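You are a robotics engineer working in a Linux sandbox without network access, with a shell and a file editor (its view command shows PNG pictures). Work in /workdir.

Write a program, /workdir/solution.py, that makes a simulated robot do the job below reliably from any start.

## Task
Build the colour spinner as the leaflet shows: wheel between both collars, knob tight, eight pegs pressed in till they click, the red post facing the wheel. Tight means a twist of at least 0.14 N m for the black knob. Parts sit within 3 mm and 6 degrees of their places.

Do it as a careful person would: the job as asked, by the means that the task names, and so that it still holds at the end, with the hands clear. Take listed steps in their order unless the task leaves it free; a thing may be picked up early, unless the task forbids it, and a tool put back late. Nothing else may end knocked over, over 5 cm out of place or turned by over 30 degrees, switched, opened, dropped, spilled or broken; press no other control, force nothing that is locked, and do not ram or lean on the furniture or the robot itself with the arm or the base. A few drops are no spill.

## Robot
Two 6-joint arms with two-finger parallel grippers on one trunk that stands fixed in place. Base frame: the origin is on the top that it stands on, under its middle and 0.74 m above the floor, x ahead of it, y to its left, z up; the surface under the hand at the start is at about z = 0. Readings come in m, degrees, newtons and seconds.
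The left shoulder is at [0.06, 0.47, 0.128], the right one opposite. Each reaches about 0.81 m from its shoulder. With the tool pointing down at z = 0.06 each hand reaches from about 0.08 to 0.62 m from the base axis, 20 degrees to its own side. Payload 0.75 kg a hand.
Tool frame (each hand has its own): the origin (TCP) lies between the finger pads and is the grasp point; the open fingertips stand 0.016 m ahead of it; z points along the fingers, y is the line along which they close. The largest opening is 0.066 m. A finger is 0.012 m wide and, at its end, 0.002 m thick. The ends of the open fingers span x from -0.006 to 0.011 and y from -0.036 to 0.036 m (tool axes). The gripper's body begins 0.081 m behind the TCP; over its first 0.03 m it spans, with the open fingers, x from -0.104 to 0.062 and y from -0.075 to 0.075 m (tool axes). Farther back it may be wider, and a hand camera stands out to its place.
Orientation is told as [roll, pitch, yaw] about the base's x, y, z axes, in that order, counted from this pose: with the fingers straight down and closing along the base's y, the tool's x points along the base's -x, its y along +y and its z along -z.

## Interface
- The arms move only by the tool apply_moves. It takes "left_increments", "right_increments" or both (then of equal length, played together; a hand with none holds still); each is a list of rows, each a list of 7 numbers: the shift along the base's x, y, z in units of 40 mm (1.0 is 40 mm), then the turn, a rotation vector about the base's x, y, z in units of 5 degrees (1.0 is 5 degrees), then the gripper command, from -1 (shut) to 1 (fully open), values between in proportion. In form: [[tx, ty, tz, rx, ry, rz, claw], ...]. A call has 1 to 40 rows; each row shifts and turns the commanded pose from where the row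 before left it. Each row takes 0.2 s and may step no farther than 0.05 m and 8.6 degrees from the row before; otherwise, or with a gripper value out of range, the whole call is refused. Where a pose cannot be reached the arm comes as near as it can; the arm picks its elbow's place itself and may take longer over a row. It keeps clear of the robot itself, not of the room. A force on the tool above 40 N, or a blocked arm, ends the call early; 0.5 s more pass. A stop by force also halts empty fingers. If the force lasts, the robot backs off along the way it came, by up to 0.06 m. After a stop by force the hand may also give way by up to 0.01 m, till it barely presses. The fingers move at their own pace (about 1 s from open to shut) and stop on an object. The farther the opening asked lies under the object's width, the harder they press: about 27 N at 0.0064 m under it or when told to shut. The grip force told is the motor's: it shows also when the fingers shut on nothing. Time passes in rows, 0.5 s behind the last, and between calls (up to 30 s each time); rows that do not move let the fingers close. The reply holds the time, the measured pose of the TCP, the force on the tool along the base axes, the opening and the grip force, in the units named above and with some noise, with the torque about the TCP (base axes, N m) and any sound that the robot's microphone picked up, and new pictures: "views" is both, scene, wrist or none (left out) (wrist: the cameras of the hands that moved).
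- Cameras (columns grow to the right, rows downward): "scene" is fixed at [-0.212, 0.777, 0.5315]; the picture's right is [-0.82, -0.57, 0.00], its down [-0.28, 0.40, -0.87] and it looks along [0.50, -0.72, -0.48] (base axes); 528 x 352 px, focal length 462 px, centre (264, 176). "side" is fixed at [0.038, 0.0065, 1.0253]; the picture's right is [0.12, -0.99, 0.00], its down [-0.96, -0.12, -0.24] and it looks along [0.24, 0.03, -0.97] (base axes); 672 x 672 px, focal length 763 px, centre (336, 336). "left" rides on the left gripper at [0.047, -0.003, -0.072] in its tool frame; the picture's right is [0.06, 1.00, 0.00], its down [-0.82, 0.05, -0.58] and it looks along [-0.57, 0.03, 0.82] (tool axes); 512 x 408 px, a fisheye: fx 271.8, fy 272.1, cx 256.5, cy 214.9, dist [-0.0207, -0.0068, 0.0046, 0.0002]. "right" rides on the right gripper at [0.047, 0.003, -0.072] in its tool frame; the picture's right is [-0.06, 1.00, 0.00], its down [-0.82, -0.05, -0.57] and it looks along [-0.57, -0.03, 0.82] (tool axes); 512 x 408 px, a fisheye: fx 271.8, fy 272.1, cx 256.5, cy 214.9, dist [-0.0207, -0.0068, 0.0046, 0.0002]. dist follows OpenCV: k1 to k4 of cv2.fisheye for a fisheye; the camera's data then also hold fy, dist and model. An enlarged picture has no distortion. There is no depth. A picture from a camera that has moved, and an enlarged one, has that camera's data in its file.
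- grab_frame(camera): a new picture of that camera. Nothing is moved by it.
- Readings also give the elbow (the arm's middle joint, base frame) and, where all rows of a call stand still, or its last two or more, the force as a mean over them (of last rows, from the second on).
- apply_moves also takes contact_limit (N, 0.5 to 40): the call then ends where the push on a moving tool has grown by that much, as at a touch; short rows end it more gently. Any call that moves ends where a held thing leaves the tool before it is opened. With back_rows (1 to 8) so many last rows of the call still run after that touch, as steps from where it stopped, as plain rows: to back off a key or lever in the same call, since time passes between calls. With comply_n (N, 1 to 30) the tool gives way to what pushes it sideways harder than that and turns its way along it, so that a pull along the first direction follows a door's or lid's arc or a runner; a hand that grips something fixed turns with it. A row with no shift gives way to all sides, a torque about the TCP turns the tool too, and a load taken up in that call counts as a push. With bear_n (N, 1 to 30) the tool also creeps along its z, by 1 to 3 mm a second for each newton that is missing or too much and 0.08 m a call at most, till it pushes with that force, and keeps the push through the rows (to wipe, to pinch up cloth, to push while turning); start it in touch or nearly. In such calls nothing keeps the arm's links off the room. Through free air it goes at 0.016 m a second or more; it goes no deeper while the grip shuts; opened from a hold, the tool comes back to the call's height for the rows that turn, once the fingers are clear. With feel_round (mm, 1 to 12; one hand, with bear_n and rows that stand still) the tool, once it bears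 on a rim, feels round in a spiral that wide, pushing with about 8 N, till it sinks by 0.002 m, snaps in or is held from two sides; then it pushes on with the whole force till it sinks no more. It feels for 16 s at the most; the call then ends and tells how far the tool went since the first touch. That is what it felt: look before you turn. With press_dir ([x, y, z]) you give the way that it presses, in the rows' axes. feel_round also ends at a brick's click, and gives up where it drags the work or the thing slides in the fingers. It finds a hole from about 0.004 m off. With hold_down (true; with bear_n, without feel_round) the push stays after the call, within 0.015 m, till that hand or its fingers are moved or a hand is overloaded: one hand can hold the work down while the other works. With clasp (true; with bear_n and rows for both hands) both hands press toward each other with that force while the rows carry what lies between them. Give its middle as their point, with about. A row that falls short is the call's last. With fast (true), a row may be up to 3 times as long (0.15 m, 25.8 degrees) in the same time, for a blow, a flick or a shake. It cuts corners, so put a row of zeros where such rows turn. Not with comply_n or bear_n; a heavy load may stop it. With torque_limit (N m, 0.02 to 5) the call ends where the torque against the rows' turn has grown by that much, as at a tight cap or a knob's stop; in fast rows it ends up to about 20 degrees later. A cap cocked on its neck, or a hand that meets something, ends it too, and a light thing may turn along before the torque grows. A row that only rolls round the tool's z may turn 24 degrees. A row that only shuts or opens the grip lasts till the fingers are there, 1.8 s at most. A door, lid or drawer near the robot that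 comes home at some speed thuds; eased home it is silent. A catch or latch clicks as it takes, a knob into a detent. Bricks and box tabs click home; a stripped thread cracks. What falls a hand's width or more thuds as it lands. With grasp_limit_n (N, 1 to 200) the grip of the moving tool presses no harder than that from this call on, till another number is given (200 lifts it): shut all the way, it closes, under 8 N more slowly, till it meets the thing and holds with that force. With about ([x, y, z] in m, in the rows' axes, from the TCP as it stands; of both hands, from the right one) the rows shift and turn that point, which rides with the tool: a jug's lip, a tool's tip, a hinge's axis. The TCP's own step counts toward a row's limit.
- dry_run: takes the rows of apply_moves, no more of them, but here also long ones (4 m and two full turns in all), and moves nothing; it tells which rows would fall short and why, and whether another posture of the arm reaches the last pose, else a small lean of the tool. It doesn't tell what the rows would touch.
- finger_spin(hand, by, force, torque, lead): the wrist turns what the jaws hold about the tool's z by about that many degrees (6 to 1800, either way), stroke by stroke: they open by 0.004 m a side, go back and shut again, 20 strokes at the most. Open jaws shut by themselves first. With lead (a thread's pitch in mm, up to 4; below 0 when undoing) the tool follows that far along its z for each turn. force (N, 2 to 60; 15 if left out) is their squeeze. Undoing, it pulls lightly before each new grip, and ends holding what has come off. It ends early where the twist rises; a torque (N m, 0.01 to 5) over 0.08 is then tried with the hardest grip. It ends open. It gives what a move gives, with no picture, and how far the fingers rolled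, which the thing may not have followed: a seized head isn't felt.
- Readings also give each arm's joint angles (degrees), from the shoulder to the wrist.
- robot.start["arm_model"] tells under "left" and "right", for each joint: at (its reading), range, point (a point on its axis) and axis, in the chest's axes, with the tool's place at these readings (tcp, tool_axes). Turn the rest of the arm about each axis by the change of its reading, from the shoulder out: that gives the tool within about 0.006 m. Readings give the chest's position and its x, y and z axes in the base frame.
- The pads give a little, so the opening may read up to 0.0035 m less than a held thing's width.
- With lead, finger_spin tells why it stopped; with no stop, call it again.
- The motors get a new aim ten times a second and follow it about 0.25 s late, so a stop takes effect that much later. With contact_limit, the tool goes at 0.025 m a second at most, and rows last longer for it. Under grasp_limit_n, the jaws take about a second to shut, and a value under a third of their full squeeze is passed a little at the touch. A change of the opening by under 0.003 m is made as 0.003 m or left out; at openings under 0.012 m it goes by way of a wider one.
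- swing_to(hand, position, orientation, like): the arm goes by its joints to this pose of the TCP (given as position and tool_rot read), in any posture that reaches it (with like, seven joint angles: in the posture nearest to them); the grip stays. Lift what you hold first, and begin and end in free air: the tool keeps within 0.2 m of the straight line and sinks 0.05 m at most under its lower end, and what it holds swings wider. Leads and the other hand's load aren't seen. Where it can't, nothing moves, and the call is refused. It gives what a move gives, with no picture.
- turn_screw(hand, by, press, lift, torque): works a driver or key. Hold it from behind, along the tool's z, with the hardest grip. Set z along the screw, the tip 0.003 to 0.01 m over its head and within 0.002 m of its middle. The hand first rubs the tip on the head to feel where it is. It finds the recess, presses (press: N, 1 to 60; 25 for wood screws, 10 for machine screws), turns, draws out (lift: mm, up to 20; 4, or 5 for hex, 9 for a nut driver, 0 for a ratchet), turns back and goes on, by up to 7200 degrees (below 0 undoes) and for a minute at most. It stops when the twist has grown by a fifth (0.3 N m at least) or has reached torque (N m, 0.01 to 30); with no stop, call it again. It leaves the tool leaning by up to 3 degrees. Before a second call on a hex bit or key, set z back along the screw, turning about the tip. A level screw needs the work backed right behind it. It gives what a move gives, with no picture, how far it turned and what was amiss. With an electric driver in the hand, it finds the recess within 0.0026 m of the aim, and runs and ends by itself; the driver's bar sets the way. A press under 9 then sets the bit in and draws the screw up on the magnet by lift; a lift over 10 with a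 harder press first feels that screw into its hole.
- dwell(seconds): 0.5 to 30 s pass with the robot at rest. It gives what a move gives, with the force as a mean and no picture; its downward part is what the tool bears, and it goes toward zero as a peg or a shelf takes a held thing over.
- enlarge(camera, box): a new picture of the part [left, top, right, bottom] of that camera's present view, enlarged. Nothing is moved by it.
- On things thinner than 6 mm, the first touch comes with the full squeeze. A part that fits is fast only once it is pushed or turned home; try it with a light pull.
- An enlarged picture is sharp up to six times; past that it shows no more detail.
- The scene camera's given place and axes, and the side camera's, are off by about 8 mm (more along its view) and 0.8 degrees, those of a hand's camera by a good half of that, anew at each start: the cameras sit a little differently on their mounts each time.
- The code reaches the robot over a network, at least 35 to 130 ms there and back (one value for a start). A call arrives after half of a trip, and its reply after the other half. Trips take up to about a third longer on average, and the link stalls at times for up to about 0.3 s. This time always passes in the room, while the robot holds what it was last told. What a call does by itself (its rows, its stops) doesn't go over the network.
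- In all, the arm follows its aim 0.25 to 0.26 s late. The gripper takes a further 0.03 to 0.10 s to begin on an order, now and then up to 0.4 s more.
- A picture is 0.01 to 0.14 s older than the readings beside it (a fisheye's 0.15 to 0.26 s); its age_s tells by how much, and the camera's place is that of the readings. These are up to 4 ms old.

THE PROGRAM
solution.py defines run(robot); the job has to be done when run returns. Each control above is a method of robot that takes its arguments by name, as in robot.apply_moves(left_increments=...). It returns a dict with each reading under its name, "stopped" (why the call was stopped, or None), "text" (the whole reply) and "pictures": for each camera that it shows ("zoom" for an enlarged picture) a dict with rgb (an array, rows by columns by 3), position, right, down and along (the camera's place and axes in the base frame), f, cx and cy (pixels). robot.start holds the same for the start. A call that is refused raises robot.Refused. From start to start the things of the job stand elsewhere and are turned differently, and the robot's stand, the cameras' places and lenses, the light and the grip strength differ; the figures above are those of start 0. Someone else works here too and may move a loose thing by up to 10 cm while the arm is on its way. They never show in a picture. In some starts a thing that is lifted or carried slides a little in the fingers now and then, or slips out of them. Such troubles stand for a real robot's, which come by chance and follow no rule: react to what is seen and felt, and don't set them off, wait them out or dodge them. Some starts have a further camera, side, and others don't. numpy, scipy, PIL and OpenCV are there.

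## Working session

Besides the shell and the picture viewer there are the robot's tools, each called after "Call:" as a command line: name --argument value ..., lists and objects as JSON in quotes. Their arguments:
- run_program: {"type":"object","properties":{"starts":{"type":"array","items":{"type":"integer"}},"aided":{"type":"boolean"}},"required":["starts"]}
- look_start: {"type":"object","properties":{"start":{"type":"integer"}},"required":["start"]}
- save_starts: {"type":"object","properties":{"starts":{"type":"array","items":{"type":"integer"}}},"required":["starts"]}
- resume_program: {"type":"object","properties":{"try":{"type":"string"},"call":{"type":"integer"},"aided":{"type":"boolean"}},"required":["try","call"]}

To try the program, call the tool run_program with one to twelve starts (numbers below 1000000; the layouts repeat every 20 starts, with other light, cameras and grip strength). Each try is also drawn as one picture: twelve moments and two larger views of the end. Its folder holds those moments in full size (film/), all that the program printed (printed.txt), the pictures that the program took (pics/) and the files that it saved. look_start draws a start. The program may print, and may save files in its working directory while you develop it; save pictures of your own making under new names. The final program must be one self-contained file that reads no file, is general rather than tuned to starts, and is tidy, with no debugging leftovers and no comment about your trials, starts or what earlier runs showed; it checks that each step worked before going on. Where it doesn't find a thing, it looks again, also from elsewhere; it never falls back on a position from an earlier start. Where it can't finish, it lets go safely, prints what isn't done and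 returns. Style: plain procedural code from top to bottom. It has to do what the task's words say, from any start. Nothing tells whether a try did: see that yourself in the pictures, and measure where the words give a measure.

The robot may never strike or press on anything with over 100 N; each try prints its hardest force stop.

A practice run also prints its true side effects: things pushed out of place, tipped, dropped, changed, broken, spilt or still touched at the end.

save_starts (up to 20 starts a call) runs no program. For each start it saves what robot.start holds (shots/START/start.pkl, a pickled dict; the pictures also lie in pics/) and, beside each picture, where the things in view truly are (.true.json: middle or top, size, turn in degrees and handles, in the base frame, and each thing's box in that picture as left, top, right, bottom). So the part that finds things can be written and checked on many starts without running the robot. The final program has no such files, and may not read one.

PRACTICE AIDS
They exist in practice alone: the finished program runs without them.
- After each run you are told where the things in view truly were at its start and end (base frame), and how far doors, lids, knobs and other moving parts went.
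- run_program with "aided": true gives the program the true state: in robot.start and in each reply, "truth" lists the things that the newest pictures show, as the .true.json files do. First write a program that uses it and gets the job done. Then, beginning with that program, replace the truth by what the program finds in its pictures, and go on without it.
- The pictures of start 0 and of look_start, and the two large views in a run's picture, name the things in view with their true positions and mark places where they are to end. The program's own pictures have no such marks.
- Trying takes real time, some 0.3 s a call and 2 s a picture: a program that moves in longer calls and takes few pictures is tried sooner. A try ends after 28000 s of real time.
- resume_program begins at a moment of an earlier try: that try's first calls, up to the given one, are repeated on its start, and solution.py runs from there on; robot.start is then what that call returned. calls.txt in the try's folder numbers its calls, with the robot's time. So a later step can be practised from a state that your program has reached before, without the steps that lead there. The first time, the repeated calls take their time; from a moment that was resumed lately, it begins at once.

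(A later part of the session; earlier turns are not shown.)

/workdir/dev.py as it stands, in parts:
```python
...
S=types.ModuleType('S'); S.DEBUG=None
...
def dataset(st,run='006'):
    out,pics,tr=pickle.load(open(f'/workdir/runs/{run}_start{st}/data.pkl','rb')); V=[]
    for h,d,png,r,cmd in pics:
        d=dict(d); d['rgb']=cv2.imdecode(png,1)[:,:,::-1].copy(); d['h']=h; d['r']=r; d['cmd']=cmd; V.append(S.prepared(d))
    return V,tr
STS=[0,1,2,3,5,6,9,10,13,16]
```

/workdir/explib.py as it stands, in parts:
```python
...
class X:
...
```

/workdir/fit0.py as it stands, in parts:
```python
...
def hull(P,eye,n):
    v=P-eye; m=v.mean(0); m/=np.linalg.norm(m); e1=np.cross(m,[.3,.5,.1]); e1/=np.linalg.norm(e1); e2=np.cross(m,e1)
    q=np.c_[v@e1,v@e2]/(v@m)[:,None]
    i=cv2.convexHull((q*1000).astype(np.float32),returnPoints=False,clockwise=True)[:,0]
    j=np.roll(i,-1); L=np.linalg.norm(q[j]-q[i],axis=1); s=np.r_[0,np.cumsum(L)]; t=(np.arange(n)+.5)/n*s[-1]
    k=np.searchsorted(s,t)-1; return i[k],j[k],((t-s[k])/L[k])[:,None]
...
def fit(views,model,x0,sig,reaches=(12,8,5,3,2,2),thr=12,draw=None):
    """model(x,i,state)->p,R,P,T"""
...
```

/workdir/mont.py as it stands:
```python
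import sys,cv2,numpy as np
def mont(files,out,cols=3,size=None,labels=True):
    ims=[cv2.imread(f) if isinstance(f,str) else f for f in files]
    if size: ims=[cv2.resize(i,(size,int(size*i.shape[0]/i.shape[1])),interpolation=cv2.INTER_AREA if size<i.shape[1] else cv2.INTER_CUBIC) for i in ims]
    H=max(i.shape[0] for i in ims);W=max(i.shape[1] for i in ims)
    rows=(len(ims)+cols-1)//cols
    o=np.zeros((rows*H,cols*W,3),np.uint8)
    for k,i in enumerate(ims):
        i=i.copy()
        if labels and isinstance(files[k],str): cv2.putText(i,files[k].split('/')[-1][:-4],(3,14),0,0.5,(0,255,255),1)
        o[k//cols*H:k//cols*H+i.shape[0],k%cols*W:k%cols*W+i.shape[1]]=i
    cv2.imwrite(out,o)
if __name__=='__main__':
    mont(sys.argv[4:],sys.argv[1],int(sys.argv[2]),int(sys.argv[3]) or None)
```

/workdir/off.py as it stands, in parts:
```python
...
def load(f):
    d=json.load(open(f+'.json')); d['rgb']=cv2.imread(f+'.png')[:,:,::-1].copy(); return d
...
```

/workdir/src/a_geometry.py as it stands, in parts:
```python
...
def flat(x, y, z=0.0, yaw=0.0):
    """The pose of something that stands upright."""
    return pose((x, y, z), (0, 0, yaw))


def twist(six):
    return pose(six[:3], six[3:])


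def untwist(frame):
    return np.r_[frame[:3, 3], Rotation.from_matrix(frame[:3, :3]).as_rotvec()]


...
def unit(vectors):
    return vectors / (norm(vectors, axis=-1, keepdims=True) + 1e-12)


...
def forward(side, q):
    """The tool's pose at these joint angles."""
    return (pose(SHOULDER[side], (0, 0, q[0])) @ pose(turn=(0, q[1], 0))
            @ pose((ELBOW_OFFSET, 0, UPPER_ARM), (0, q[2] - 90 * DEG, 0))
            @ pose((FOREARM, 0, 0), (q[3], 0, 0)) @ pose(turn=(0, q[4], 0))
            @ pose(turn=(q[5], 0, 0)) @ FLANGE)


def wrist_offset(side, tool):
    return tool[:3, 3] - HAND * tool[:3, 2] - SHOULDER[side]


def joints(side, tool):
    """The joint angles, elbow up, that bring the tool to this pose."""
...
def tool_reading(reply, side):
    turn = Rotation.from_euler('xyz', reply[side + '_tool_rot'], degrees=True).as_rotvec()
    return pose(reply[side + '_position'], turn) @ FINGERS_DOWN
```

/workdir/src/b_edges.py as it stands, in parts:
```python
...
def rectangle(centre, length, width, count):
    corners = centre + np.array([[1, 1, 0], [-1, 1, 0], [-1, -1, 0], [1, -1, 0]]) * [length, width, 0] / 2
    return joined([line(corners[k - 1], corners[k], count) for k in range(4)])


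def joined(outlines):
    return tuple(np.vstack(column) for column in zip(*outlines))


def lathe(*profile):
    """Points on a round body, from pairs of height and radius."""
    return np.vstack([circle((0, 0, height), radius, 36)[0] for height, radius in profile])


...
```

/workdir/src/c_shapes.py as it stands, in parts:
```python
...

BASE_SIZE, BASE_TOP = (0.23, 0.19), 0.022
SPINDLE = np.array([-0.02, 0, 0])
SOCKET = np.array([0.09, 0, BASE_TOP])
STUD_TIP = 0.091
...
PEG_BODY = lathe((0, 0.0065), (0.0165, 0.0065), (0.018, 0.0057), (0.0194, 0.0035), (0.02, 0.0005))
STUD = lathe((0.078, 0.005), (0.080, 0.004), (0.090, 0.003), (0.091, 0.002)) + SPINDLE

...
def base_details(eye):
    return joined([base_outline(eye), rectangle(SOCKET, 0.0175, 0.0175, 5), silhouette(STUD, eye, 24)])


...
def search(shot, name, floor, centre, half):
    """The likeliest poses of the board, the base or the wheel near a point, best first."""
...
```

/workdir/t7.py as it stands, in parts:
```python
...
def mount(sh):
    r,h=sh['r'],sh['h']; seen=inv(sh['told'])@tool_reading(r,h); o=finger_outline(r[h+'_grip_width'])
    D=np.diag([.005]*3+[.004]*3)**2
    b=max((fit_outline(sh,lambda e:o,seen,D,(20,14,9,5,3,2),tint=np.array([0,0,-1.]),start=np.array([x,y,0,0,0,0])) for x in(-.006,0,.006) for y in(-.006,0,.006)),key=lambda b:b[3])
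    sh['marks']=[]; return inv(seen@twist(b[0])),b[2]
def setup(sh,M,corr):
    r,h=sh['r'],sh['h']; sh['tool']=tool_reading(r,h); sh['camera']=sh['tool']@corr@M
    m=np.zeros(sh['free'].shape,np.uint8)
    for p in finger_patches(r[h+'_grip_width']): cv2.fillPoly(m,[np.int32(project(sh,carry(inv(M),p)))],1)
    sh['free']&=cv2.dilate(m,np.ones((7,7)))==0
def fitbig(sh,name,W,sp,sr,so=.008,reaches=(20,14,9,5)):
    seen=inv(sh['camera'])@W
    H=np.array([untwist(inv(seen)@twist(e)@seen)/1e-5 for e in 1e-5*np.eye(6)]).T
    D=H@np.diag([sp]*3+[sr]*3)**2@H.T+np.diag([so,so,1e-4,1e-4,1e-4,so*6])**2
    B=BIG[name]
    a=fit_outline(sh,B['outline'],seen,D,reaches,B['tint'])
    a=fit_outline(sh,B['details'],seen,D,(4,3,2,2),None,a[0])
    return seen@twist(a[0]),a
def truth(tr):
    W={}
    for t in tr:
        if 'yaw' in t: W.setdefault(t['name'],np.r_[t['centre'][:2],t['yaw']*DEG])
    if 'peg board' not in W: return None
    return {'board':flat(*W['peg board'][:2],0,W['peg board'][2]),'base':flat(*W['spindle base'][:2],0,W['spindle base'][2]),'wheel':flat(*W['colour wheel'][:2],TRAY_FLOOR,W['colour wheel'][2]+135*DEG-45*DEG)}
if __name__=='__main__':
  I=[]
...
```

View /workdir/v/a.png

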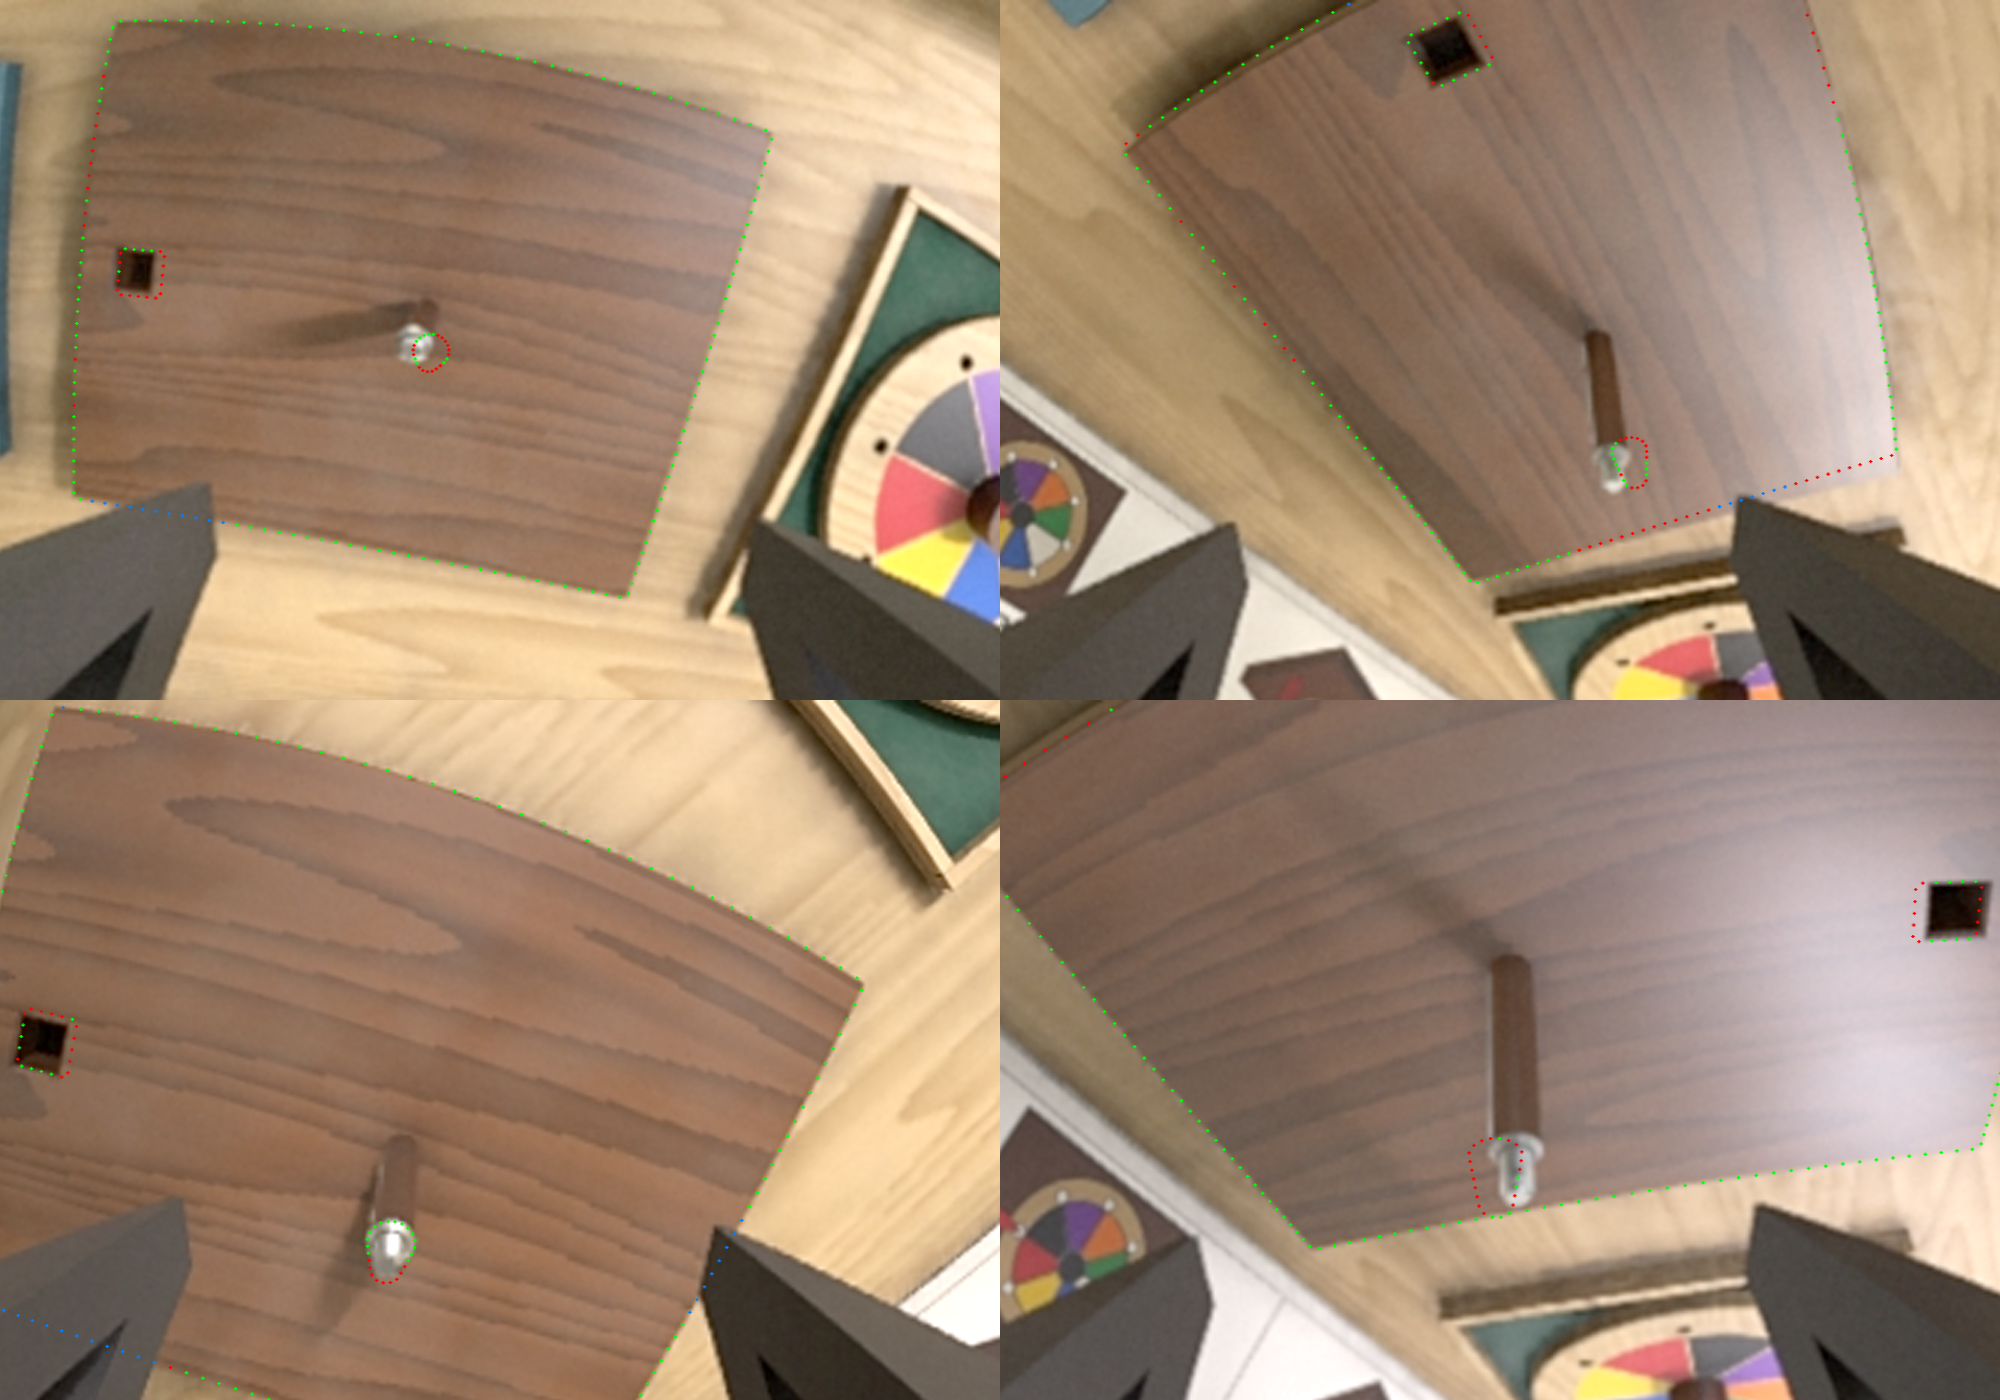

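```bash
cd /workdir && sed -i "s/< 265/< 284/" src/b_edges.py && cat > t9.py <<'E'
from t7 import *
import fit0
S.SPINDLE[0]=-.017; S.SOCKET[0]=.0925; S.STUD[:,0]+=.003
def shape(x,eye,st):
    sp=np.array([x[0],x[1],0]); body=lathe((x[5],x[6]),(x[5]+.001,x[6]),(.090,x[7]),(.091,x[7]-.001))+sp
    if 'h' not in st: st['h']=fit0.hull(body,eye,30)
    i,j,t=st['h']; T=body[j]-body[i]
    return joined([rectangle(x[8]*UP,x[9],x[10],40),rectangle(np.array([x[2],x[3],x[8]]),x[4],x[4],6),(body[i]+t*T,unit(T))])
I=[]
for st in (0,2,3,6,9,13,16):
    V,tr=dataset(st); W=truth(tr)
    M={h:max((mount(V[i]) for i in ii),key=lambda m:m[1])[0] for h,ii in(('right',(0,1)),('left',(13,18)))}
    vs=[];C=[]
    for i in (18,19,20,21,22,23,9,10,11,12):
        sh=V[i]; setup(sh,M[sh['h']],np.eye(4))
        cs=search(sh,'base',0,W['base'][:2,3],.04); c=min(cs,key=lambda c:abs(untwist(inv(W['base'])@c)[5]))
        f=fitbig(sh,'base',c,.006,.05)
        if f[1][2]>.72: sh['mask']=np.uint8(~sh['free']); vs.append(sh); C.append(inv(f[0]))
    def model(x,i,s):
        c=C[i]@twist(x[11+6*i:17+6*i]); return (c[:3,3],c[:3,:3])+shape(x,c[:3,3],s)
    x0=np.r_[-.017,0,.0925,0,.0175,.079,.005,.003,.022,.23,.19,np.zeros(6*len(vs))]
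    sig=np.r_[[.002]*6,.001,.001,.002,.0001,.001,([.003]*3+[.02]*3)*len(vs)]
    x,s,ims=fit0.fit(vs,model,x0,sig,reaches=(6,4,3,2,2),thr=8)
    print(st,len(vs),x[:11]*1000,s); I+=[ims[0][:500,200:900],ims[-2][:500,200:900]]
mont(I[:8],'v/a.png',3,660)
E
time python3 t9.py
```

```text
0 4 [-14.98  -0.12  93.04  -0.18  14.9   78.86   5.02   2.63  22.49 230.   189.78] (630, np.float64(0.11878272828070553), np.float64(0.9619047619047619))
2 10 [-15.11   0.03  92.71  -0.38  15.28  79.42   4.95   2.83  23.33 229.99 190.08] (1601, np.float64(0.10454101986052695), np.float64(0.9181761399125546))
3 6 [-17.78  -0.58  92.89  -0.18  15.07  73.17   1.77   1.15  22.6  230.   189.51] (853, np.float64(0.16334894218093562), np.float64(0.8452520515826495))
6 8 [-14.84   0.29  93.39   0.28  15.88  76.16   3.     2.87  23.48 229.99 190.  ] (1285, np.float64(0.15053807125594437), np.float64(0.8381322957198444))
9 10 [-15.41   0.23  93.5    0.18  16.39  79.06   4.98   2.46  23.18 229.99 190.01] (1610, np.float64(0.14309248417893083), np.float64(0.8919254658385093))
13 7 [-15.37  -0.05  92.63  -0.37  15.17  79.34   5.03   2.57  23.68 230.   189.11] (980, np.float64(0.13786429544785486), np.float64(0.8846938775510204))
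16 5 [-16.08   0.22  93.2   -0.16  15.78  77.92   3.43   2.36  23.4  230.   189.38] (762, np.float64(0.18717976944207237), np.float64(0.8097112860892388))
real	0m56.966s
user	1m17.561s
sys	0m0.602s
```

```bash
cd /workdir && sed -i 's/SPINDLE = np.array(\[-0.02, 0, 0\])/SPINDLE = np.array([-0.015, 0, 0])/; s/SOCKET = np.array(\[0.09, 0/SOCKET = np.array([0.093, 0/; s/(0.23, 0.19), 0.022/(0.23, 0.19), 0.0235/; s/0.0175, 0.0175/0.0155, 0.0155/; s/lathe((0.078, 0.005), (0.080, 0.004), (0.090, 0.003), (0.091, 0.002))/lathe((0.079, 0.005), (0.080, 0.005), (0.090, 0.0027), (0.091, 0.0017))/' src/c_shapes.py && sed -i '/^S.SPINDLE/d; s/x0=np.r_\[.*np.zeros/x0=np.r_[-.015,0,.093,0,.0155,.079,.005,.0027,.0235,.23,.19,np.zeros/' t9.py && echo "mont(I[:6],'v/a.png',3,660)" >> t9.py && time python3 t9.py
```

```text
0 4 [-14.89  -0.03  92.85  -0.17  14.93  78.85   5.03   2.56  22.67 230.   189.82] (634, np.float64(0.1271562079152362), np.float64(0.9305993690851735))
2 10 [-15.07   0.03  92.72  -0.38  15.28  79.43   4.95   2.83  23.33 230.   190.08] (1601, np.float64(0.10331302245681342), np.float64(0.9188007495315428))
3 6 [-14.86   0.23  92.86  -0.21  14.87  79.58   5.05   2.94  23.96 230.   189.71] (875, np.float64(0.13529395140658163), np.float64(0.8948571428571429))
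6 10 [-14.85   0.26  92.97   0.29  15.17  78.98   4.93   2.29  22.71 230.01 189.91] (1594, np.float64(0.1459709647358972), np.float64(0.8801756587202008))
9 10 [-15.06   0.13  93.49  -0.14  15.95  79.01   4.97   2.41  22.69 230.   190.04] (1608, np.float64(0.13786016565108816), np.float64(0.8837064676616916))
13 6 [-15.02   0.53  92.78  -0.18  15.19  77.71   5.08   2.03  22.55 230.01 189.44] (851, np.float64(0.15114657046333976), np.float64(0.8672150411280846))
16 9 [-14.53  -0.13  92.4   -0.04  15.05  79.24   4.96   2.18  22.28 230.01 189.27] (1347, np.float64(0.16131305938102591), np.float64(0.8596881959910914))
real	1m5.379s
user	1m26.866s
sys	0m0.587s
```

```bash
cd /workdir && cat > t10.py <<'E'
from t7 import *
out={}
for st in [s for s in STS if s!=10]:
    V,tr=dataset(st); W=truth(tr); L=[]
    M={h:max((mount(V[i]) for i in ii),key=lambda m:m[1])[0] for h,ii in(('right',(0,1)),('left',(13,18)))}
    corr={'left':np.eye(4),'right':np.eye(4)}
    for i,sh in enumerate(V):
        h=sh['h']; name='board' if i<9 or i==24 else 'wheel' if 13<=i<18 else 'base'; best=None
        for c0 in (corr[h],np.eye(4)):
            setup(sh,M[h],c0)
            cs=search(sh,name,W[name][2,3],W[name][:2,3],.04); c=min(cs,key=lambda c:abs(untwist(inv(W[name])@c)[5]))
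            for cc in (c,W[name]):
                f=fitbig(sh,name,cc,.005,.04)
                if best is None or f[1][3]>best[1][3]: best=f
        T=W[name]@inv(best[0])@inv(M[h]); e=inv(sh['tool'])@T
        if best[1][2]>.75: corr[h]=e; L.append((i,h,name,sh['tool'],best[0]@np.eye(4),best[1][1],best[1][2],sh['cmd']))
        if st in(0,9): print(st,i,h[0],name,'%.2f'%best[1][2],untwist(e)[:3]*1000,untwist(e)[3:]/DEG,joints(h,sh['tool'])/DEG)
    out[st]=(L,W,M); print(st,len(L))
pickle.dump(out,open('v/meas.pkl','wb'))
E
time python3 t10.py
```

```text
0 0 r board 0.92 [-2.55 10.82  0.5 ] [ 0.4  -5.52  1.82] [55.87 11.26 76.12  0.06 94.98 55.15]
0 1 r board 0.99 [-0.82 10.05  0.39] [ 0.2  -5.84  0.7 ] [55.8  10.79 89.94  0.03 80.27 55.09]
0 2 r board 0.92 [-7.52  4.42  0.79] [ 4.46 -3.31 -0.16] [ 51.35   7.26 105.5    0.12  69.14   0.31]
0 3 r board 0.75 [-7.61 11.56  0.14] [ 1.91 -3.23 -2.54] [ 56.27  -9.58 136.61   0.71  29.58  -1.2 ]
0 4 r board 0.74 [-6.45 11.45 -0.94] [ 1.97 -3.28 -2.58] [ 50.19  -4.82 131.81   0.86  29.51  -1.03]
0 5 r board 0.91 [-6.85 12.47 -0.71] [ 1.82 -3.34 -2.56] [ 53.11  -4.99 126.1    1.36  30.3   -1.52]
0 6 r board 0.84 [-5.52  8.31 -1.31] [ 2.66 -3.38 -1.98] [ 43.54  -0.86 119.72   0.47  42.44  -0.41]
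0 7 r board 0.88 [-5.9  0.   3. ] [ 4.51  0.81 -0.93] [ 46.42  -0.4  112.02  11.93  59.27 -48.4 ]
0 8 r board 0.90 [-3.09 14.2  -2.8 ] [-0.15 -5.14 -0.87] [ 67.05   0.83 110.57 -11.93  59.74  52.01]
0 9 r base 0.93 [-8.75  9.33  0.81] [ 4.01 -3.24  0.43] [66.37 33.89 49.31  0.02 78.4   0.53]
0 10 r base 0.70 [ 8.2  15.19 -5.79] [ 5.5  -4.12 -2.36] [67.14 34.47 60.06  0.28 56.46 -0.21]
0 11 r base 0.76 [ 6.79 17.77 -4.48] [ 5.38 -4.27 -3.06] [68.45 40.67 53.74  0.53 52.69 -0.36]
0 12 r base 0.72 [-4.96 20.53 -0.55] [ 3.95 -5.07 -1.13] [68.63 34.43 65.08 -8.63 59.26 21.36]
0 13 l wheel 1.00 [ 0.84 -5.78 -2.03] [ 1.44  0.17 -5.58] [-13.96 -16.35 109.54   0.21  88.1  -13.47]
0 14 l wheel 1.00 [-0.23 -2.32 -1.37] [ 2.05  0.19 -6.31] [-13.94  -9.89 128.73   0.28  61.84 -13.67]
0 15 l wheel 1.00 [-1.83 -2.06 -1.73] [ 1.9  -1.22 -6.11] [-17.44 -10.8  124.66   0.11  68.19  31.9 ]
0 16 l wheel 1.00 [ 1.85 -1.2  -1.28] [ 1.45  1.3  -6.04] [-17.64 -11.02 124.38   0.01  68.31 -57.03]
0 17 l wheel 1.00 [-0.67 -1.19 -1.86] [ 1.48 -0.09 -6.85] [-15.54 -27.67 141.47   3.5   42.46  -7.47]
0 18 l base 0.93 [ 2.67 -0.12 -1.74] [ 1.81  1.22 -5.42] [-51.95   4.25  84.09   0.22  92.76 -51.83]
0 19 l base 0.99 [ 0.19 -1.92 -1.42] [ 2.35 -0.28 -5.93] [-51.87   6.14  95.61  -0.13  78.94  -1.94]
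0 20 l base 0.98 [ 0.48 -2.09 -1.56] [ 2.3  -0.23 -6.03] [-54.28  11.57  94.22  -0.11  75.81  -3.95]
0 21 l base 0.82 [ 1.76 -1.16 -1.5 ] [ 1.57  1.33 -6.21] [-54.3   11.55  94.18  -0.08  75.68 -53.87]
0 22 l base 0.95 [-1.78 -1.64 -1.61] [ 1.39 -1.8  -6.09] [-54.35  11.6   94.03   0.09  75.65  55.02]
0 23 l base 0.96 [ 0.05 -1.05 -1.83] [ 1.82 -0.3  -6.71] [-55.24  -0.22 108.92   2.33  53.21  -6.47]
0 24 l board 0.95 [-0.26 -0.51 -2.38] [ 1.77 -0.49 -6.54] [-65.62  28.27  68.08   0.27  65.55  -1.17]
0 22
1 23
2 25
3 24
5 25
6 25
9 0 r board 0.93 [-4.05 -1.09 -0.75] [ 1.95 -1.51 -1.89] [55.7  11.21 75.9   0.12 94.8  55.  ]
9 1 r board 0.96 [-3.64 -1.27 -0.68] [ 1.9  -1.6  -2.49] [55.7  10.86 89.9   0.1  79.8  55.08]
9 2 r board 0.94 [-1.08 -3.17 -0.69] [ 2.15  0.56 -2.96] [ 51.28   7.12 105.87   0.11  68.71   0.04]
9 3 r board 0.85 [-0.71 -0.05  1.93] [ 0.87  0.3  -4.12] [ 56.24  -9.47 136.73   0.79  29.15  -1.11]
9 4 r board 0.72 [-0.82  0.01  0.97] [ 0.98  0.56 -3.97] [ 50.15  -4.68 131.57   0.77  29.52  -1.08]
9 5 r board 0.89 [-0.64  0.6   1.21] [ 0.94  0.3  -4.09] [ 53.32  -4.65 125.87   1.05  30.89  -0.97]
9 6 r board 0.81 [-0.93 -1.29  0.83] [ 1.17  0.64 -3.72] [ 43.89  -0.86 120.14   0.3   41.82  -0.52]
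9 7 r board 0.87 [ 1.7  -1.42  0.46] [ 0.37  1.66 -3.28] [ 46.3   -0.39 112.15  12.    59.03 -48.29]
9 8 r board 0.91 [-3.91 -1.27 -0.55] [ 1.56 -1.45 -3.12] [ 66.9    0.95 110.5  -12.14  59.76  51.98]
9 9 r base 0.92 [ 0.46 -1.62 -0.1 ] [ 1.76  0.37 -2.7 ] [64.35 33.15 50.99  0.22 77.37 -0.09]
9 10 r base 0.91 [-0.22  0.36  0.52] [ 1.53  0.4  -3.36] [65.3  34.14 60.74  0.48 56.03 -0.45]
9 11 r base 0.90 [-0.03  1.13  1.06] [ 1.31  0.45 -3.39] [66.88 40.62 53.77  0.28 52.21 -0.35]
9 12 r base 0.87 [-0.58 -0.15  0.35] [ 1.7  -0.34 -3.34] [66.91 34.09 65.66 -7.66 58.91 19.12]
9 13 l wheel 1.00 [-0.32 -4.25 -2.3 ] [ 1.56 -1.29  0.7 ] [-13.06 -13.07 106.57   0.29  87.48 -12.58]
9 14 l wheel 1.00 [-0.76 -2.82 -1.44] [ 1.74 -1.39  0.25] [-12.7   -6.41 125.03   0.21  61.94 -12.6 ]
9 15 l wheel 1.00 [-2.45 -1.94 -1.69] [ 0.48 -2.31  0.42] [-16.19  -7.25 121.21   0.19  67.96  33.02]
9 16 l wheel 0.99 [ 2.04 -2.54 -1.37] [ 2.23 -0.19  0.41] [-16.16  -7.53 120.96  -0.25  68.18 -55.45]
9 17 l wheel 0.99 [-1.69 -1.81 -4.07] [ 0.93 -1.74 -0.16] [-13.62 -23.48 138.63   2.2   41.01  -4.7 ]
9 18 l base 0.91 [ 3.47 -4.6  -1.97] [ 2.43 -0.09  0.85] [-50.58   8.08  78.5   -0.04  94.62 -50.38]
9 19 l base 0.98 [-1.6  -5.85 -1.96] [ 1.7  -1.82  0.58] [-50.56   9.43  91.48  -0.01  79.89  -0.95]
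9 20 l base 0.93 [-1.68 -5.7  -1.79] [ 1.76 -1.85  0.55] [-53.03  14.55  89.81   0.03  77.05  -2.94]
9 21 l base 0.90 [ 3.42 -4.8  -2.  ] [ 2.47 -0.07  0.43] [-53.02  14.67  89.67  -0.03  76.94 -52.71]
9 22 l base 0.97 [-6.12 -1.86 -1.98] [-0.58 -2.33  0.7 ] [-53.03  14.76  89.35  -0.05  77.05  56.68]
9 23 l base 0.95 [-2.54 -5.31 -3.67] [ 1.27 -1.95  0.15] [-53.44   2.94 105.44   1.31  53.36  -3.95]
9 24 l board 0.92 [-4.1  -5.55 -3.16] [ 1.07 -1.9   0.53] [-65.69  28.38  67.86   0.45  65.37  -1.41]
9 24
13 24
16 25
real	1m23.316s
user	1m21.456s
sys	0m0.379s
```

```bash
cd /workdir && cat > t11.py <<'E'
from dev import *
from scipy.optimize import least_squares
out=pickle.load(open('v/meas.pkl','rb'))
def lever(h,q):
    T=forward(h,q); w=wrist_offset(h,T); u=np.array([np.cos(q[0]),np.sin(q[0]),0]); r=w@u
    e=ELBOW_OFFSET*np.cos(q[1])+UPPER_ARM*np.sin(q[1]); t=T[:3,2]@u*.1
    return np.array([(r+t+.6*e)/.6,(r-e+t)/.3,t/.1])
def run(sig,verbose=False):
  R=[];X=[]
  for st,(L,W,M) in out.items():
    L=[l for l in L if l[6]>.85]; names=['board','base','wheel']; n=len(sig); use=np.flatnonzero(sig)
    pre=[]
    for i,h,name,tool,seen,C,share,cmd in L:
        q=joints(h,tool); c=np.eye(4); c[:3,3]=cmd[0]; c[:3,:3]=cmd[1]; b=np.sign(joints(h,c)-q-np.array([0,-.6,-.55,0,0,0])*DEG)
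        pre.append((q,b,lever(h,q),np.linalg.cholesky(inv(C+np.diag([2e-4]*3+[1.5e-3]*3)**2)).T))
    def res(y,raw=False):
        o=[]
        for (i,h,name,tool,seen,C,share,cmd),(q,b,lv,Li) in zip(L,pre):
            x=np.zeros(n); k=len(use); x[use]=y[10+k*(h=='right'):][:k]; x*=sig
            dq=x[:6].copy(); dq[[1,2,4]]+=x[12:15]*lv; dq+=x[15:21]*b+x[21:27]*(q-[0,0,1.7,0,1.2,0])
            cam=twist(x[27:33])@forward(h,q+dq)@twist(x[6:12])@M[h]; j=names.index(name); z=y[3*j:3*j+3]
            Wj=W[name]@flat(z[0]*4e-4,z[1]*4e-4,y[9]*.001,z[2]*.3*DEG)
            e=untwist(inv(seen)@inv(cam)@Wj)
            o.append(np.r_[untwist(inv(cam@inv(M[h]))@Wj@inv(seen)@inv(M[h]))] if raw else Li@e)
        return np.array(o) if raw else np.concatenate(o+[y])
    s=least_squares(res,np.zeros(10+2*len(use)),loss='soft_l1',f_scale=2,max_nfev=8); r=res(s.x,True); R.append(r)
    x=s.x[10:].reshape(2,-1)*sig[use]; X.append(x)
    if verbose: print(st,'%.0f'%(s.cost*2),len(L)*6,'z %.1f'%s.x[9],np.sqrt((r**2).mean(0))*([1000]*3+[1/DEG]*3))
  R=np.vstack(R); X=np.vstack(X); un=np.r_[[1/DEG]*6,[1000]*3,[1/DEG]*18,[1000]*3,[1/DEG]*3][use]
  print('rms',np.sqrt((R**2).mean(0))*([1000]*3+[1/DEG]*3)); print(' mean',X.mean(0)*un); print(' std ',X.std(0)*un)
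  return X*un
base=np.zeros(33); base[:6]=2*DEG; base[6:9]=.001; base[9:12]=.5*DEG
if __name__=='__main__':
  print(run(base,True))
  for nm,sl,v in (('flex',slice(12,15),1*DEG),('backlash',slice(15,21),.3*DEG),('scale',slice(21,27),1*DEG),('base',slice(27,33),[.002]*3+[.3*DEG]*3)):
    s=base.copy(); s[sl]=v; print(nm); run(s)
E
time python3 t11.py
```

```text
0 1305 108 z 0.0 [2.36 3.76 0.77 0.9  0.88 1.05]
1 162 96 z -0.0 [0.82 0.91 0.23 0.2  0.14 0.18]
2 559 126 z -0.1 [1.17 1.   0.65 0.37 0.42 0.29]
3 638 126 z -0.0 [0.93 1.07 1.73 0.22 0.4  0.21]
5 946 126 z 0.0 [1.05 2.56 0.67 0.48 0.58 0.58]
6 369 138 z -0.3 [0.75 1.13 0.55 0.26 0.22 0.07]
9 477 132 z 0.0 [0.84 1.25 0.76 0.37 0.3  0.14]
13 1562 126 z 0.1 [2.56 2.66 2.78 0.29 0.23 0.36]
16 451 108 z -0.1 [0.97 1.06 0.95 0.2  0.14 0.19]
rms [1.42 1.94 1.27 0.41 0.43 0.43]
 mean [ 0.09  0.07 -0.05 -0.35 -0.41 -0.66  0.01 -0.04 -0.02  0.02 -0.15 -0.04]
 std  [0.68 0.53 0.42 1.62 1.09 2.08 0.25 0.15 0.09 0.08 0.19 0.13]
[[ 1.01 -0.22 -0.04 -2.4   0.07 -5.21 -0.11 -0.14 -0.01  0.14 -0.1  -0.33]
 [ 1.13  0.33 -0.46 -2.67 -2.29  1.4  -0.06  0.24  0.06 -0.01 -0.13  0.09]
 [-0.5   0.54 -0.89  1.81  1.19 -4.23 -0.34 -0.42 -0.1   0.12 -0.03 -0.26]
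 [ 0.15 -0.35  0.31  0.19 -0.8  -1.83 -0.14 -0.07  0.01 -0.03 -0.18 -0.11]
 [-0.26  0.29 -0.35  1.56  0.44 -0.13 -0.09 -0.03 -0.03 -0.06 -0.04 -0.01]
 [-0.16  0.09 -0.23 -1.11  1.24  0.97 -0.04  0.03 -0.06  0.01  0.02  0.06]
 [-0.91 -0.52  0.74  0.25 -2.22 -2.22  0.17  0.07 -0.07  0.07 -0.36 -0.14]
 [-0.08  0.03 -0.02  0.42 -0.26 -1.98 -0.17  0.02  0.05 -0.1  -0.35 -0.12]
 [-0.17 -0.03 -0.11  0.35 -0.21 -1.05 -0.06 -0.02 -0.02 -0.01 -0.1  -0.07]
 [ 0.94  0.58 -0.48 -2.9  -0.78  0.06 -0.09  0.06  0.06  0.06 -0.06  0.  ]
 [ 1.05  0.61 -0.57 -2.06  1.05  0.06  0.62 -0.3  -0.31 -0.07 -0.32  0.  ]
 [-0.21 -0.62  0.62  2.24 -1.49 -0.73  0.6  -0.05 -0.14 -0.05 -0.76 -0.05]
 [-0.41 -0.52  0.23 -1.02 -1.1   0.29 -0.02  0.02  0.04  0.07 -0.07  0.02]
 [ 0.72  0.26 -0.45 -2.42  0.59 -1.41 -0.15 -0.01  0.01  0.04 -0.07 -0.09]
 [ 0.85  1.57  0.34 -1.44 -1.15 -1.85 -0.16 -0.19  0.14  0.08 -0.08 -0.12]
 [-0.65 -0.06 -0.01  0.88  0.7   3.43 -0.07  0.04 -0.   -0.03 -0.07  0.21]
 [-1.03 -0.48  0.34  1.1  -1.48  2.56  0.26  0.   -0.03 -0.11  0.06  0.16]
 [ 0.17 -0.31  0.08  0.94 -0.89 -0.03  0.06  0.11  0.04  0.15 -0.05 -0.  ]]
flex
rms [1.51 1.62 1.23 0.35 0.45 0.72]
 mean [ 0.21 -0.02 -0.02 -0.57 -0.41 -0.33 -0.06  0.03 -0.01  0.01 -0.12 -0.02  0.07 -0.01 -0.03]
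 std  [0.95 0.55 0.4  2.01 1.07 2.05 0.09 0.19 0.05 0.11 0.14 0.13 0.18 0.11 0.1 ]
backlash
rms [1.49 1.97 1.18 0.49 0.48 0.49]
 mean [ 0.12  0.12 -0.13 -0.41 -0.33 -0.54  0.02  0.07 -0.03 -0.01 -0.16 -0.03  0.04  0.   -0.   -0.    0.01  0.  ]
 std  [0.69 0.47 0.33 1.55 0.99 1.82 0.22 0.24 0.12 0.06 0.23 0.11 0.08 0.02 0.02 0.05 0.04 0.02]
scale
rms [1.35 1.73 1.23 0.41 0.48 0.61]
 mean [ 0.23 -0.02  0.04 -0.46 -0.49 -0.31 -0.06  0.02  0.01  0.01 -0.12 -0.02  0.09  0.06  0.    0.02 -0.    0.04]
 std  [0.67 0.59 0.51 1.67 1.02 1.75 0.1  0.15 0.05 0.09 0.15 0.11 0.21 0.13 0.18 0.07 0.15 0.11]
base
rms [1.43 2.03 1.12 0.44 0.45 0.48]
 mean [ 0.01  0.09 -0.04 -0.28 -0.43 -0.75 -0.08 -0.01 -0.    0.02 -0.13 -0.05 -0.04 -0.01 -0.04  0.02 -0.02 -0.  ]
 std  [0.72 0.46 0.39 1.7  1.07 2.02 0.11 0.1  0.06 0.1  0.15 0.13 0.56 0.58 0.16 0.05 0.06 0.1 ]
real	0m45.222s
user	1m5.702s
sys	0m0.187s
```

```bash
cd /workdir && sed -i "s/s=least_squares(res,np.zeros(10+2\*len(use)),loss='soft_l1',f_scale=2,max_nfev=8);/s=least_squares(res,np.zeros(10+2*len(use)),method='lm'); s=least_squares(res,s.x,loss='soft_l1',f_scale=2,max_nfev=4);/" t11.py && time python3 t11.py
```

```text
0 137 108 z -0.8 [0.42 0.81 0.31 0.22 0.15 0.11]
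1 42 96 z 1.0 [0.37 0.61 0.2  0.19 0.11 0.05]
2 84 126 z 0.8 [0.35 0.61 0.36 0.19 0.12 0.06]
3 203 126 z -1.3 [0.57 0.63 0.71 0.22 0.2  0.08]
5 82 126 z -0.5 [0.48 0.32 0.26 0.13 0.14 0.07]
6 156 138 z -1.0 [0.66 0.61 0.38 0.22 0.19 0.08]
9 141 132 z -0.9 [0.27 0.47 0.54 0.17 0.11 0.09]
13 195 126 z 1.8 [0.44 0.52 0.3  0.19 0.17 0.07]
16 147 108 z -0.7 [0.36 0.49 0.43 0.15 0.13 0.07]
rms [0.46 0.57 0.42 0.19 0.15 0.08]
 mean [ 0.19  0.01 -0.1  -0.51 -0.28 -0.38 -0.36 -0.    0.84  0.04 -0.25 -0.02]
 std  [0.81 0.35 0.42 1.95 1.28 2.43 1.35 0.96 3.4  0.17 0.33 0.12]
[[ 0.81 -0.2  -0.02 -2.01  0.02 -5.02 -0.37 -0.18  0.49  0.27 -0.17 -0.2 ]
 [ 2.24  0.09  0.25 -4.52 -3.12  3.17  0.57  1.35 -0.06  0.34 -0.24  0.16]
 [-0.42  0.52 -1.03  1.84  1.32 -4.51 -0.43 -0.11 -0.28  0.2   0.06 -0.19]
 [ 0.17 -0.34  0.22  0.36 -0.64 -1.83 -0.36 -0.06 -0.53  0.02 -0.48 -0.1 ]
 [-0.58  0.49 -0.71  1.93  0.99 -0.59 -0.64 -0.09 -0.5   0.1  -0.24 -0.04]
 [ 0.07  0.19 -0.69 -1.48  1.92  1.78 -0.5   0.54  0.38 -0.06  0.33  0.1 ]
 [-0.6   0.16  0.12 -0.23 -1.82 -1.35  0.84  0.35 -0.19  0.02 -1.24 -0.08]
 [-0.27 -0.2   0.16  0.44 -0.29 -1.92 -0.12  0.39  0.77 -0.04 -0.46 -0.11]
 [-0.16  0.17 -0.14  0.4  -0.23 -1.39  0.05 -0.4  -0.5  -0.   -0.44 -0.08]
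 [ 1.74  0.42 -0.29 -4.3  -0.75  1.74 -0.2   0.72  0.71 -0.02 -0.1   0.1 ]
 [ 1.03  0.54 -0.2  -1.95  0.67 -0.05  0.44  0.03 -1.01 -0.   -0.22 -0.  ]
 [-0.58 -0.71  0.83  2.51 -1.69 -1.24  0.68  0.29  0.07 -0.06 -0.73 -0.07]
 [ 0.01 -0.43  0.29 -1.47 -1.4   1.12 -0.01 -0.08  0.36  0.1  -0.24  0.07]
 [ 0.43  0.23 -0.4  -2.15  0.74 -1.48 -0.67  0.79  1.09  0.03 -0.2  -0.09]
 [ 0.66 -0.33 -0.13 -1.06  0.92 -2.17 -5.6  -3.45 14.63  0.05 -0.   -0.13]
 [-0.37 -0.13  0.02  0.51  0.81  4.22 -0.46 -0.1  -1.32 -0.31 -0.07  0.18]
 [-0.83 -0.07 -0.16  0.99 -1.43  2.87  0.35 -0.61  0.45 -0.25  0.03  0.15]
 [ 0.01 -0.31  0.11  0.98 -0.99 -0.24  0.06  0.61  0.64  0.32 -0.07 -0.02]]
flex
rms [0.47 0.53 0.36 0.17 0.16 0.08]
 mean [ 0.2  -0.01 -0.03 -0.53 -0.31 -0.36 -0.38 -0.06  0.3   0.01 -0.24 -0.02  0.02 -0.03 -0.13]
 std  [0.81 0.62 0.63 1.95 1.35 2.42 1.23 0.96 2.74 0.19 0.27 0.12 0.33 0.26 0.27]
backlash
rms [0.45 0.58 0.41 0.19 0.15 0.08]
 mean [ 0.19  0.01 -0.1  -0.5  -0.26 -0.42 -0.3   0.    0.87  0.04 -0.25 -0.02  0.01  0.    0.    0.02  0.01  0.01]
 std  [0.82 0.37 0.47 1.95 1.3  2.43 1.36 0.99 3.4  0.19 0.35 0.12 0.03 0.02 0.02 0.03 0.03 0.03]
scale
rms [0.45 0.52 0.3  0.17 0.16 0.07]
 mean [ 0.23  0.02  0.   -0.52 -0.43 -0.36 -0.37 -0.06  0.11  0.03 -0.23 -0.02 -0.08  0.09  0.1   0.14  0.19  0.05]
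 std  [1.03 0.44 0.65 1.98 1.49 2.42 1.27 0.92 3.22 0.18 0.29 0.12 0.29 0.29 0.17 0.54 0.24 0.04]
base
rms [0.41 0.51 0.21 0.15 0.13 0.06]
 mean [ 0.17  0.04 -0.22 -0.49 -0.24 -0.34 -0.53 -0.05  0.65  0.03 -0.2  -0.02 -0.63  0.16 -0.53 -0.01 -0.05  0.05]
 std  [0.74 0.28 0.29 1.99 1.31 2.48 1.15 0.9  3.44 0.15 0.25 0.12 1.6  1.45 0.63 0.08 0.19 0.31]
real	1m2.417s
user	1m11.928s
sys	0m0.184s
```

```bash
cd /workdir && cat > t12.py <<'E'
from dev import *
D=[]
for st in STS:
    out,pics,tr=pickle.load(open(f'runs/006_start{st}/data.pkl','rb')); prev={}
    for h,d,png,r,cmd in pics:
        c=np.eye(4); c[:3,3]=cmd[0]; c[:3,:3]=cmd[1]; q=joints(h,tool_reading(r,h)); qc=joints(h,c)
        if h in prev:
            a=untwist(inv(c)@prev[h]); b=c@twist(a*.1); dq=qc-joints(h,b); D.append(np.r_[q,qc-q,dq*10,st,h=='left'])
        prev[h]=c
D=np.array(D); q=D[:,:6]; e=D[:,6:12]/DEG; dq=D[:,12:18]/DEG
lv=[]
for qq in q:
    T=forward('left',qq); u=np.array([np.cos(qq[0]),np.sin(qq[0]),0]); r=wrist_offset('left',T)@u; el=ELBOW_OFFSET*np.cos(qq[1])+UPPER_ARM*np.sin(qq[1])
    lv.append([el,r-el,T[:3,2]@u])
lv=np.array(lv)
for j in range(6):
    m=abs(dq[:,j])>3; s=np.sign(dq[m,j]); L=lv[m]
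    A={1:np.c_[L[:,0],L[:,1],L[:,2],s,s*L[:,0]],2:np.c_[L[:,1],L[:,2],s],4:np.c_[L[:,2],s]}.get(j,np.c_[s*0+1,s])
    c=np.linalg.lstsq(A,e[m,j],rcond=None)[0]; r=e[m,j]-A@c
    print(j,m.sum(),c,'rms %.2f'%r.std(),[round(float((r*s)[(D[m,18]==st)&(D[m,19]==l)].mean()),2) for st in STS[:5] for l in(0,1)])
for st in range(20):
    s=pickle.load(open(f'shots/{st}/start.pkl','rb')); print(s['chest position'],s['chest axes'][0],s['arm_model']['left']['point'][1],s['left_position'],s['right_position'],end=' | ' if st%2==0 else '\n')
E
python3 t12.py
```

```text
0 119 [0.18 0.36] rms 0.22 [-0.02, -0.02, -0.09, 0.21, -0.05, 0.04, -0.17, 0.1, -0.09, 0.12]
1 158 [-3.2  -2.16 -0.04  0.42  1.37] rms 0.21 [0.02, 0.08, 0.05, -0.05, -0.04, 0.12, 0.08, -0.03, -0.15, -0.0]
2 199 [-0.68 -0.1   0.45] rms 0.32 [-0.02, 0.17, 0.02, 0.0, -0.01, 0.18, 0.03, 0.02, -0.12, -0.02]
3 88 [-0.13  0.22] rms 0.30 [0.2, -0.17, 0.08, -0.07, -0.04, -0.04, 0.08, -0.05, 0.1, -0.15]
4 170 [-1.32  0.14] rms 0.32 [0.03, 0.05, -0.03, -0.0, -0.0, 0.09, 0.01, 0.03, 0.01, 0.01]
5 150 [0.02 0.45] rms 0.37 [0.23, -0.11, 0.02, -0.05, -0.04, -0.05, 0.03, -0.05, 0.07, 0.09]
[0.0, -0.0, 0.1279] [1.0, 0.0004, 0.0] [0.06, 0.47, 0.0] [0.3398, 0.0939, 0.2145] [0.3357, -0.2488, 0.2738] | [0.0, -0.0001, 0.1281] [1.0, 0.0004, 0.0] [0.06, 0.47, 0.0] [0.3496, 0.0441, 0.2143] [0.2741, -0.2243, 0.2998]
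[0.0001, 0.0, 0.1281] [1.0, 0.0004, 0.0] [0.06, 0.47, 0.0] [0.3398, 0.0934, 0.2156] [0.3567, -0.2163, 0.217] | [0.0, -0.0002, 0.1279] [1.0, 0.0, 0.0] [0.06, 0.47, 0.0] [0.3493, 0.0448, 0.2144] [0.3604, -0.2098, 0.2172]
[0.0001, 0.0001, 0.1281] [1.0, 0.0, 0.0] [0.06, 0.47, 0.0] [0.3373, 0.1004, 0.2158] [0.4039, -0.3162, 0.2435] | [-0.0, 0.0002, 0.128] [1.0, 0.0004, 0.0] [0.06, 0.47, 0.0] [0.3492, 0.0443, 0.2146] [0.2937, -0.1969, 0.303]
[0.0001, -0.0, 0.1281] [1.0, 0.0, 0.0] [0.06, 0.47, 0.0] [0.3488, 0.0503, 0.2147] [0.2781, -0.2185, 0.3046] | [0.0, -0.0001, 0.1281] [1.0, 0.0004, 0.0] [0.06, 0.47, 0.0] [0.3496, 0.0447, 0.2138] [0.3074, -0.174, 0.2438]
[0.0, 0.0001, 0.1278] [1.0, 0.0004, 0.0] [0.06, 0.47, 0.0] [0.3392, 0.0947, 0.2151] [0.306, -0.177, 0.2738] | [-0.0, -0.0, 0.1281] [1.0, 0.0004, 0.0] [0.06, 0.47, 0.0] [0.2788, 0.0765, 0.2753] [0.3589, -0.2716, 0.2645]
[-0.0, -0.0, 0.128] [1.0, 0.0004, 0.0] [0.06, 0.47, 0.0] [0.395, 0.469, 0.2321] [0.2699, -0.3681, 0.2393] | [-0.0001, -0.0002, 0.128] [1.0, 0.0004, 0.0] [0.06, 0.47, 0.0] [0.3337, 0.115, 0.2159] [0.3399, -0.2433, 0.2708]
[0.0, -0.0, 0.128] [1.0, 0.0004, 0.0] [0.06, 0.47, 0.0] [0.3484, 0.0532, 0.214] [0.2867, -0.2071, 0.3071] | [-0.0, 0.0001, 0.128] [1.0, 0.0, 0.0] [0.06, 0.47, 0.0] [0.2781, 0.0786, 0.2698] [0.3899, -0.3219, 0.2162]
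[0.0001, -0.0001, 0.128] [1.0, 0.0004, 0.0] [0.06, 0.47, 0.0] [0.3942, 0.4688, 0.202] [0.2687, -0.3219, 0.3465] | [0.0001, -0.0, 0.1279] [1.0, 0.0004, 0.0] [0.06, 0.47, 0.0] [0.3431, 0.0796, 0.214] [0.3019, -0.1829, 0.2509]
[-0.0, 0.0001, 0.128] [1.0, 0.0, 0.0] [0.06, 0.47, 0.0] [0.3442, 0.0741, 0.2154] [0.3563, -0.3026, 0.2826] | [-0.0, -0.0001, 0.1281] [1.0, 0.0004, 0.0] [0.06, 0.47, 0.0] [0.3379, 0.1033, 0.2413] [0.2976, -0.1914, 0.2795]
[0.0, -0.0, 0.1279] [1.0, 0.0004, 0.0] [0.06, 0.47, 0.0] [0.3453, 0.0701, 0.214] [0.2957, -0.1922, 0.2566] | [-0.0001, 0.0, 0.1279] [1.0, 0.0, 0.0] [0.06, 0.47, 0.0] [0.3463, 0.0632, 0.2149] [0.3491, -0.2283, 0.2173]
```

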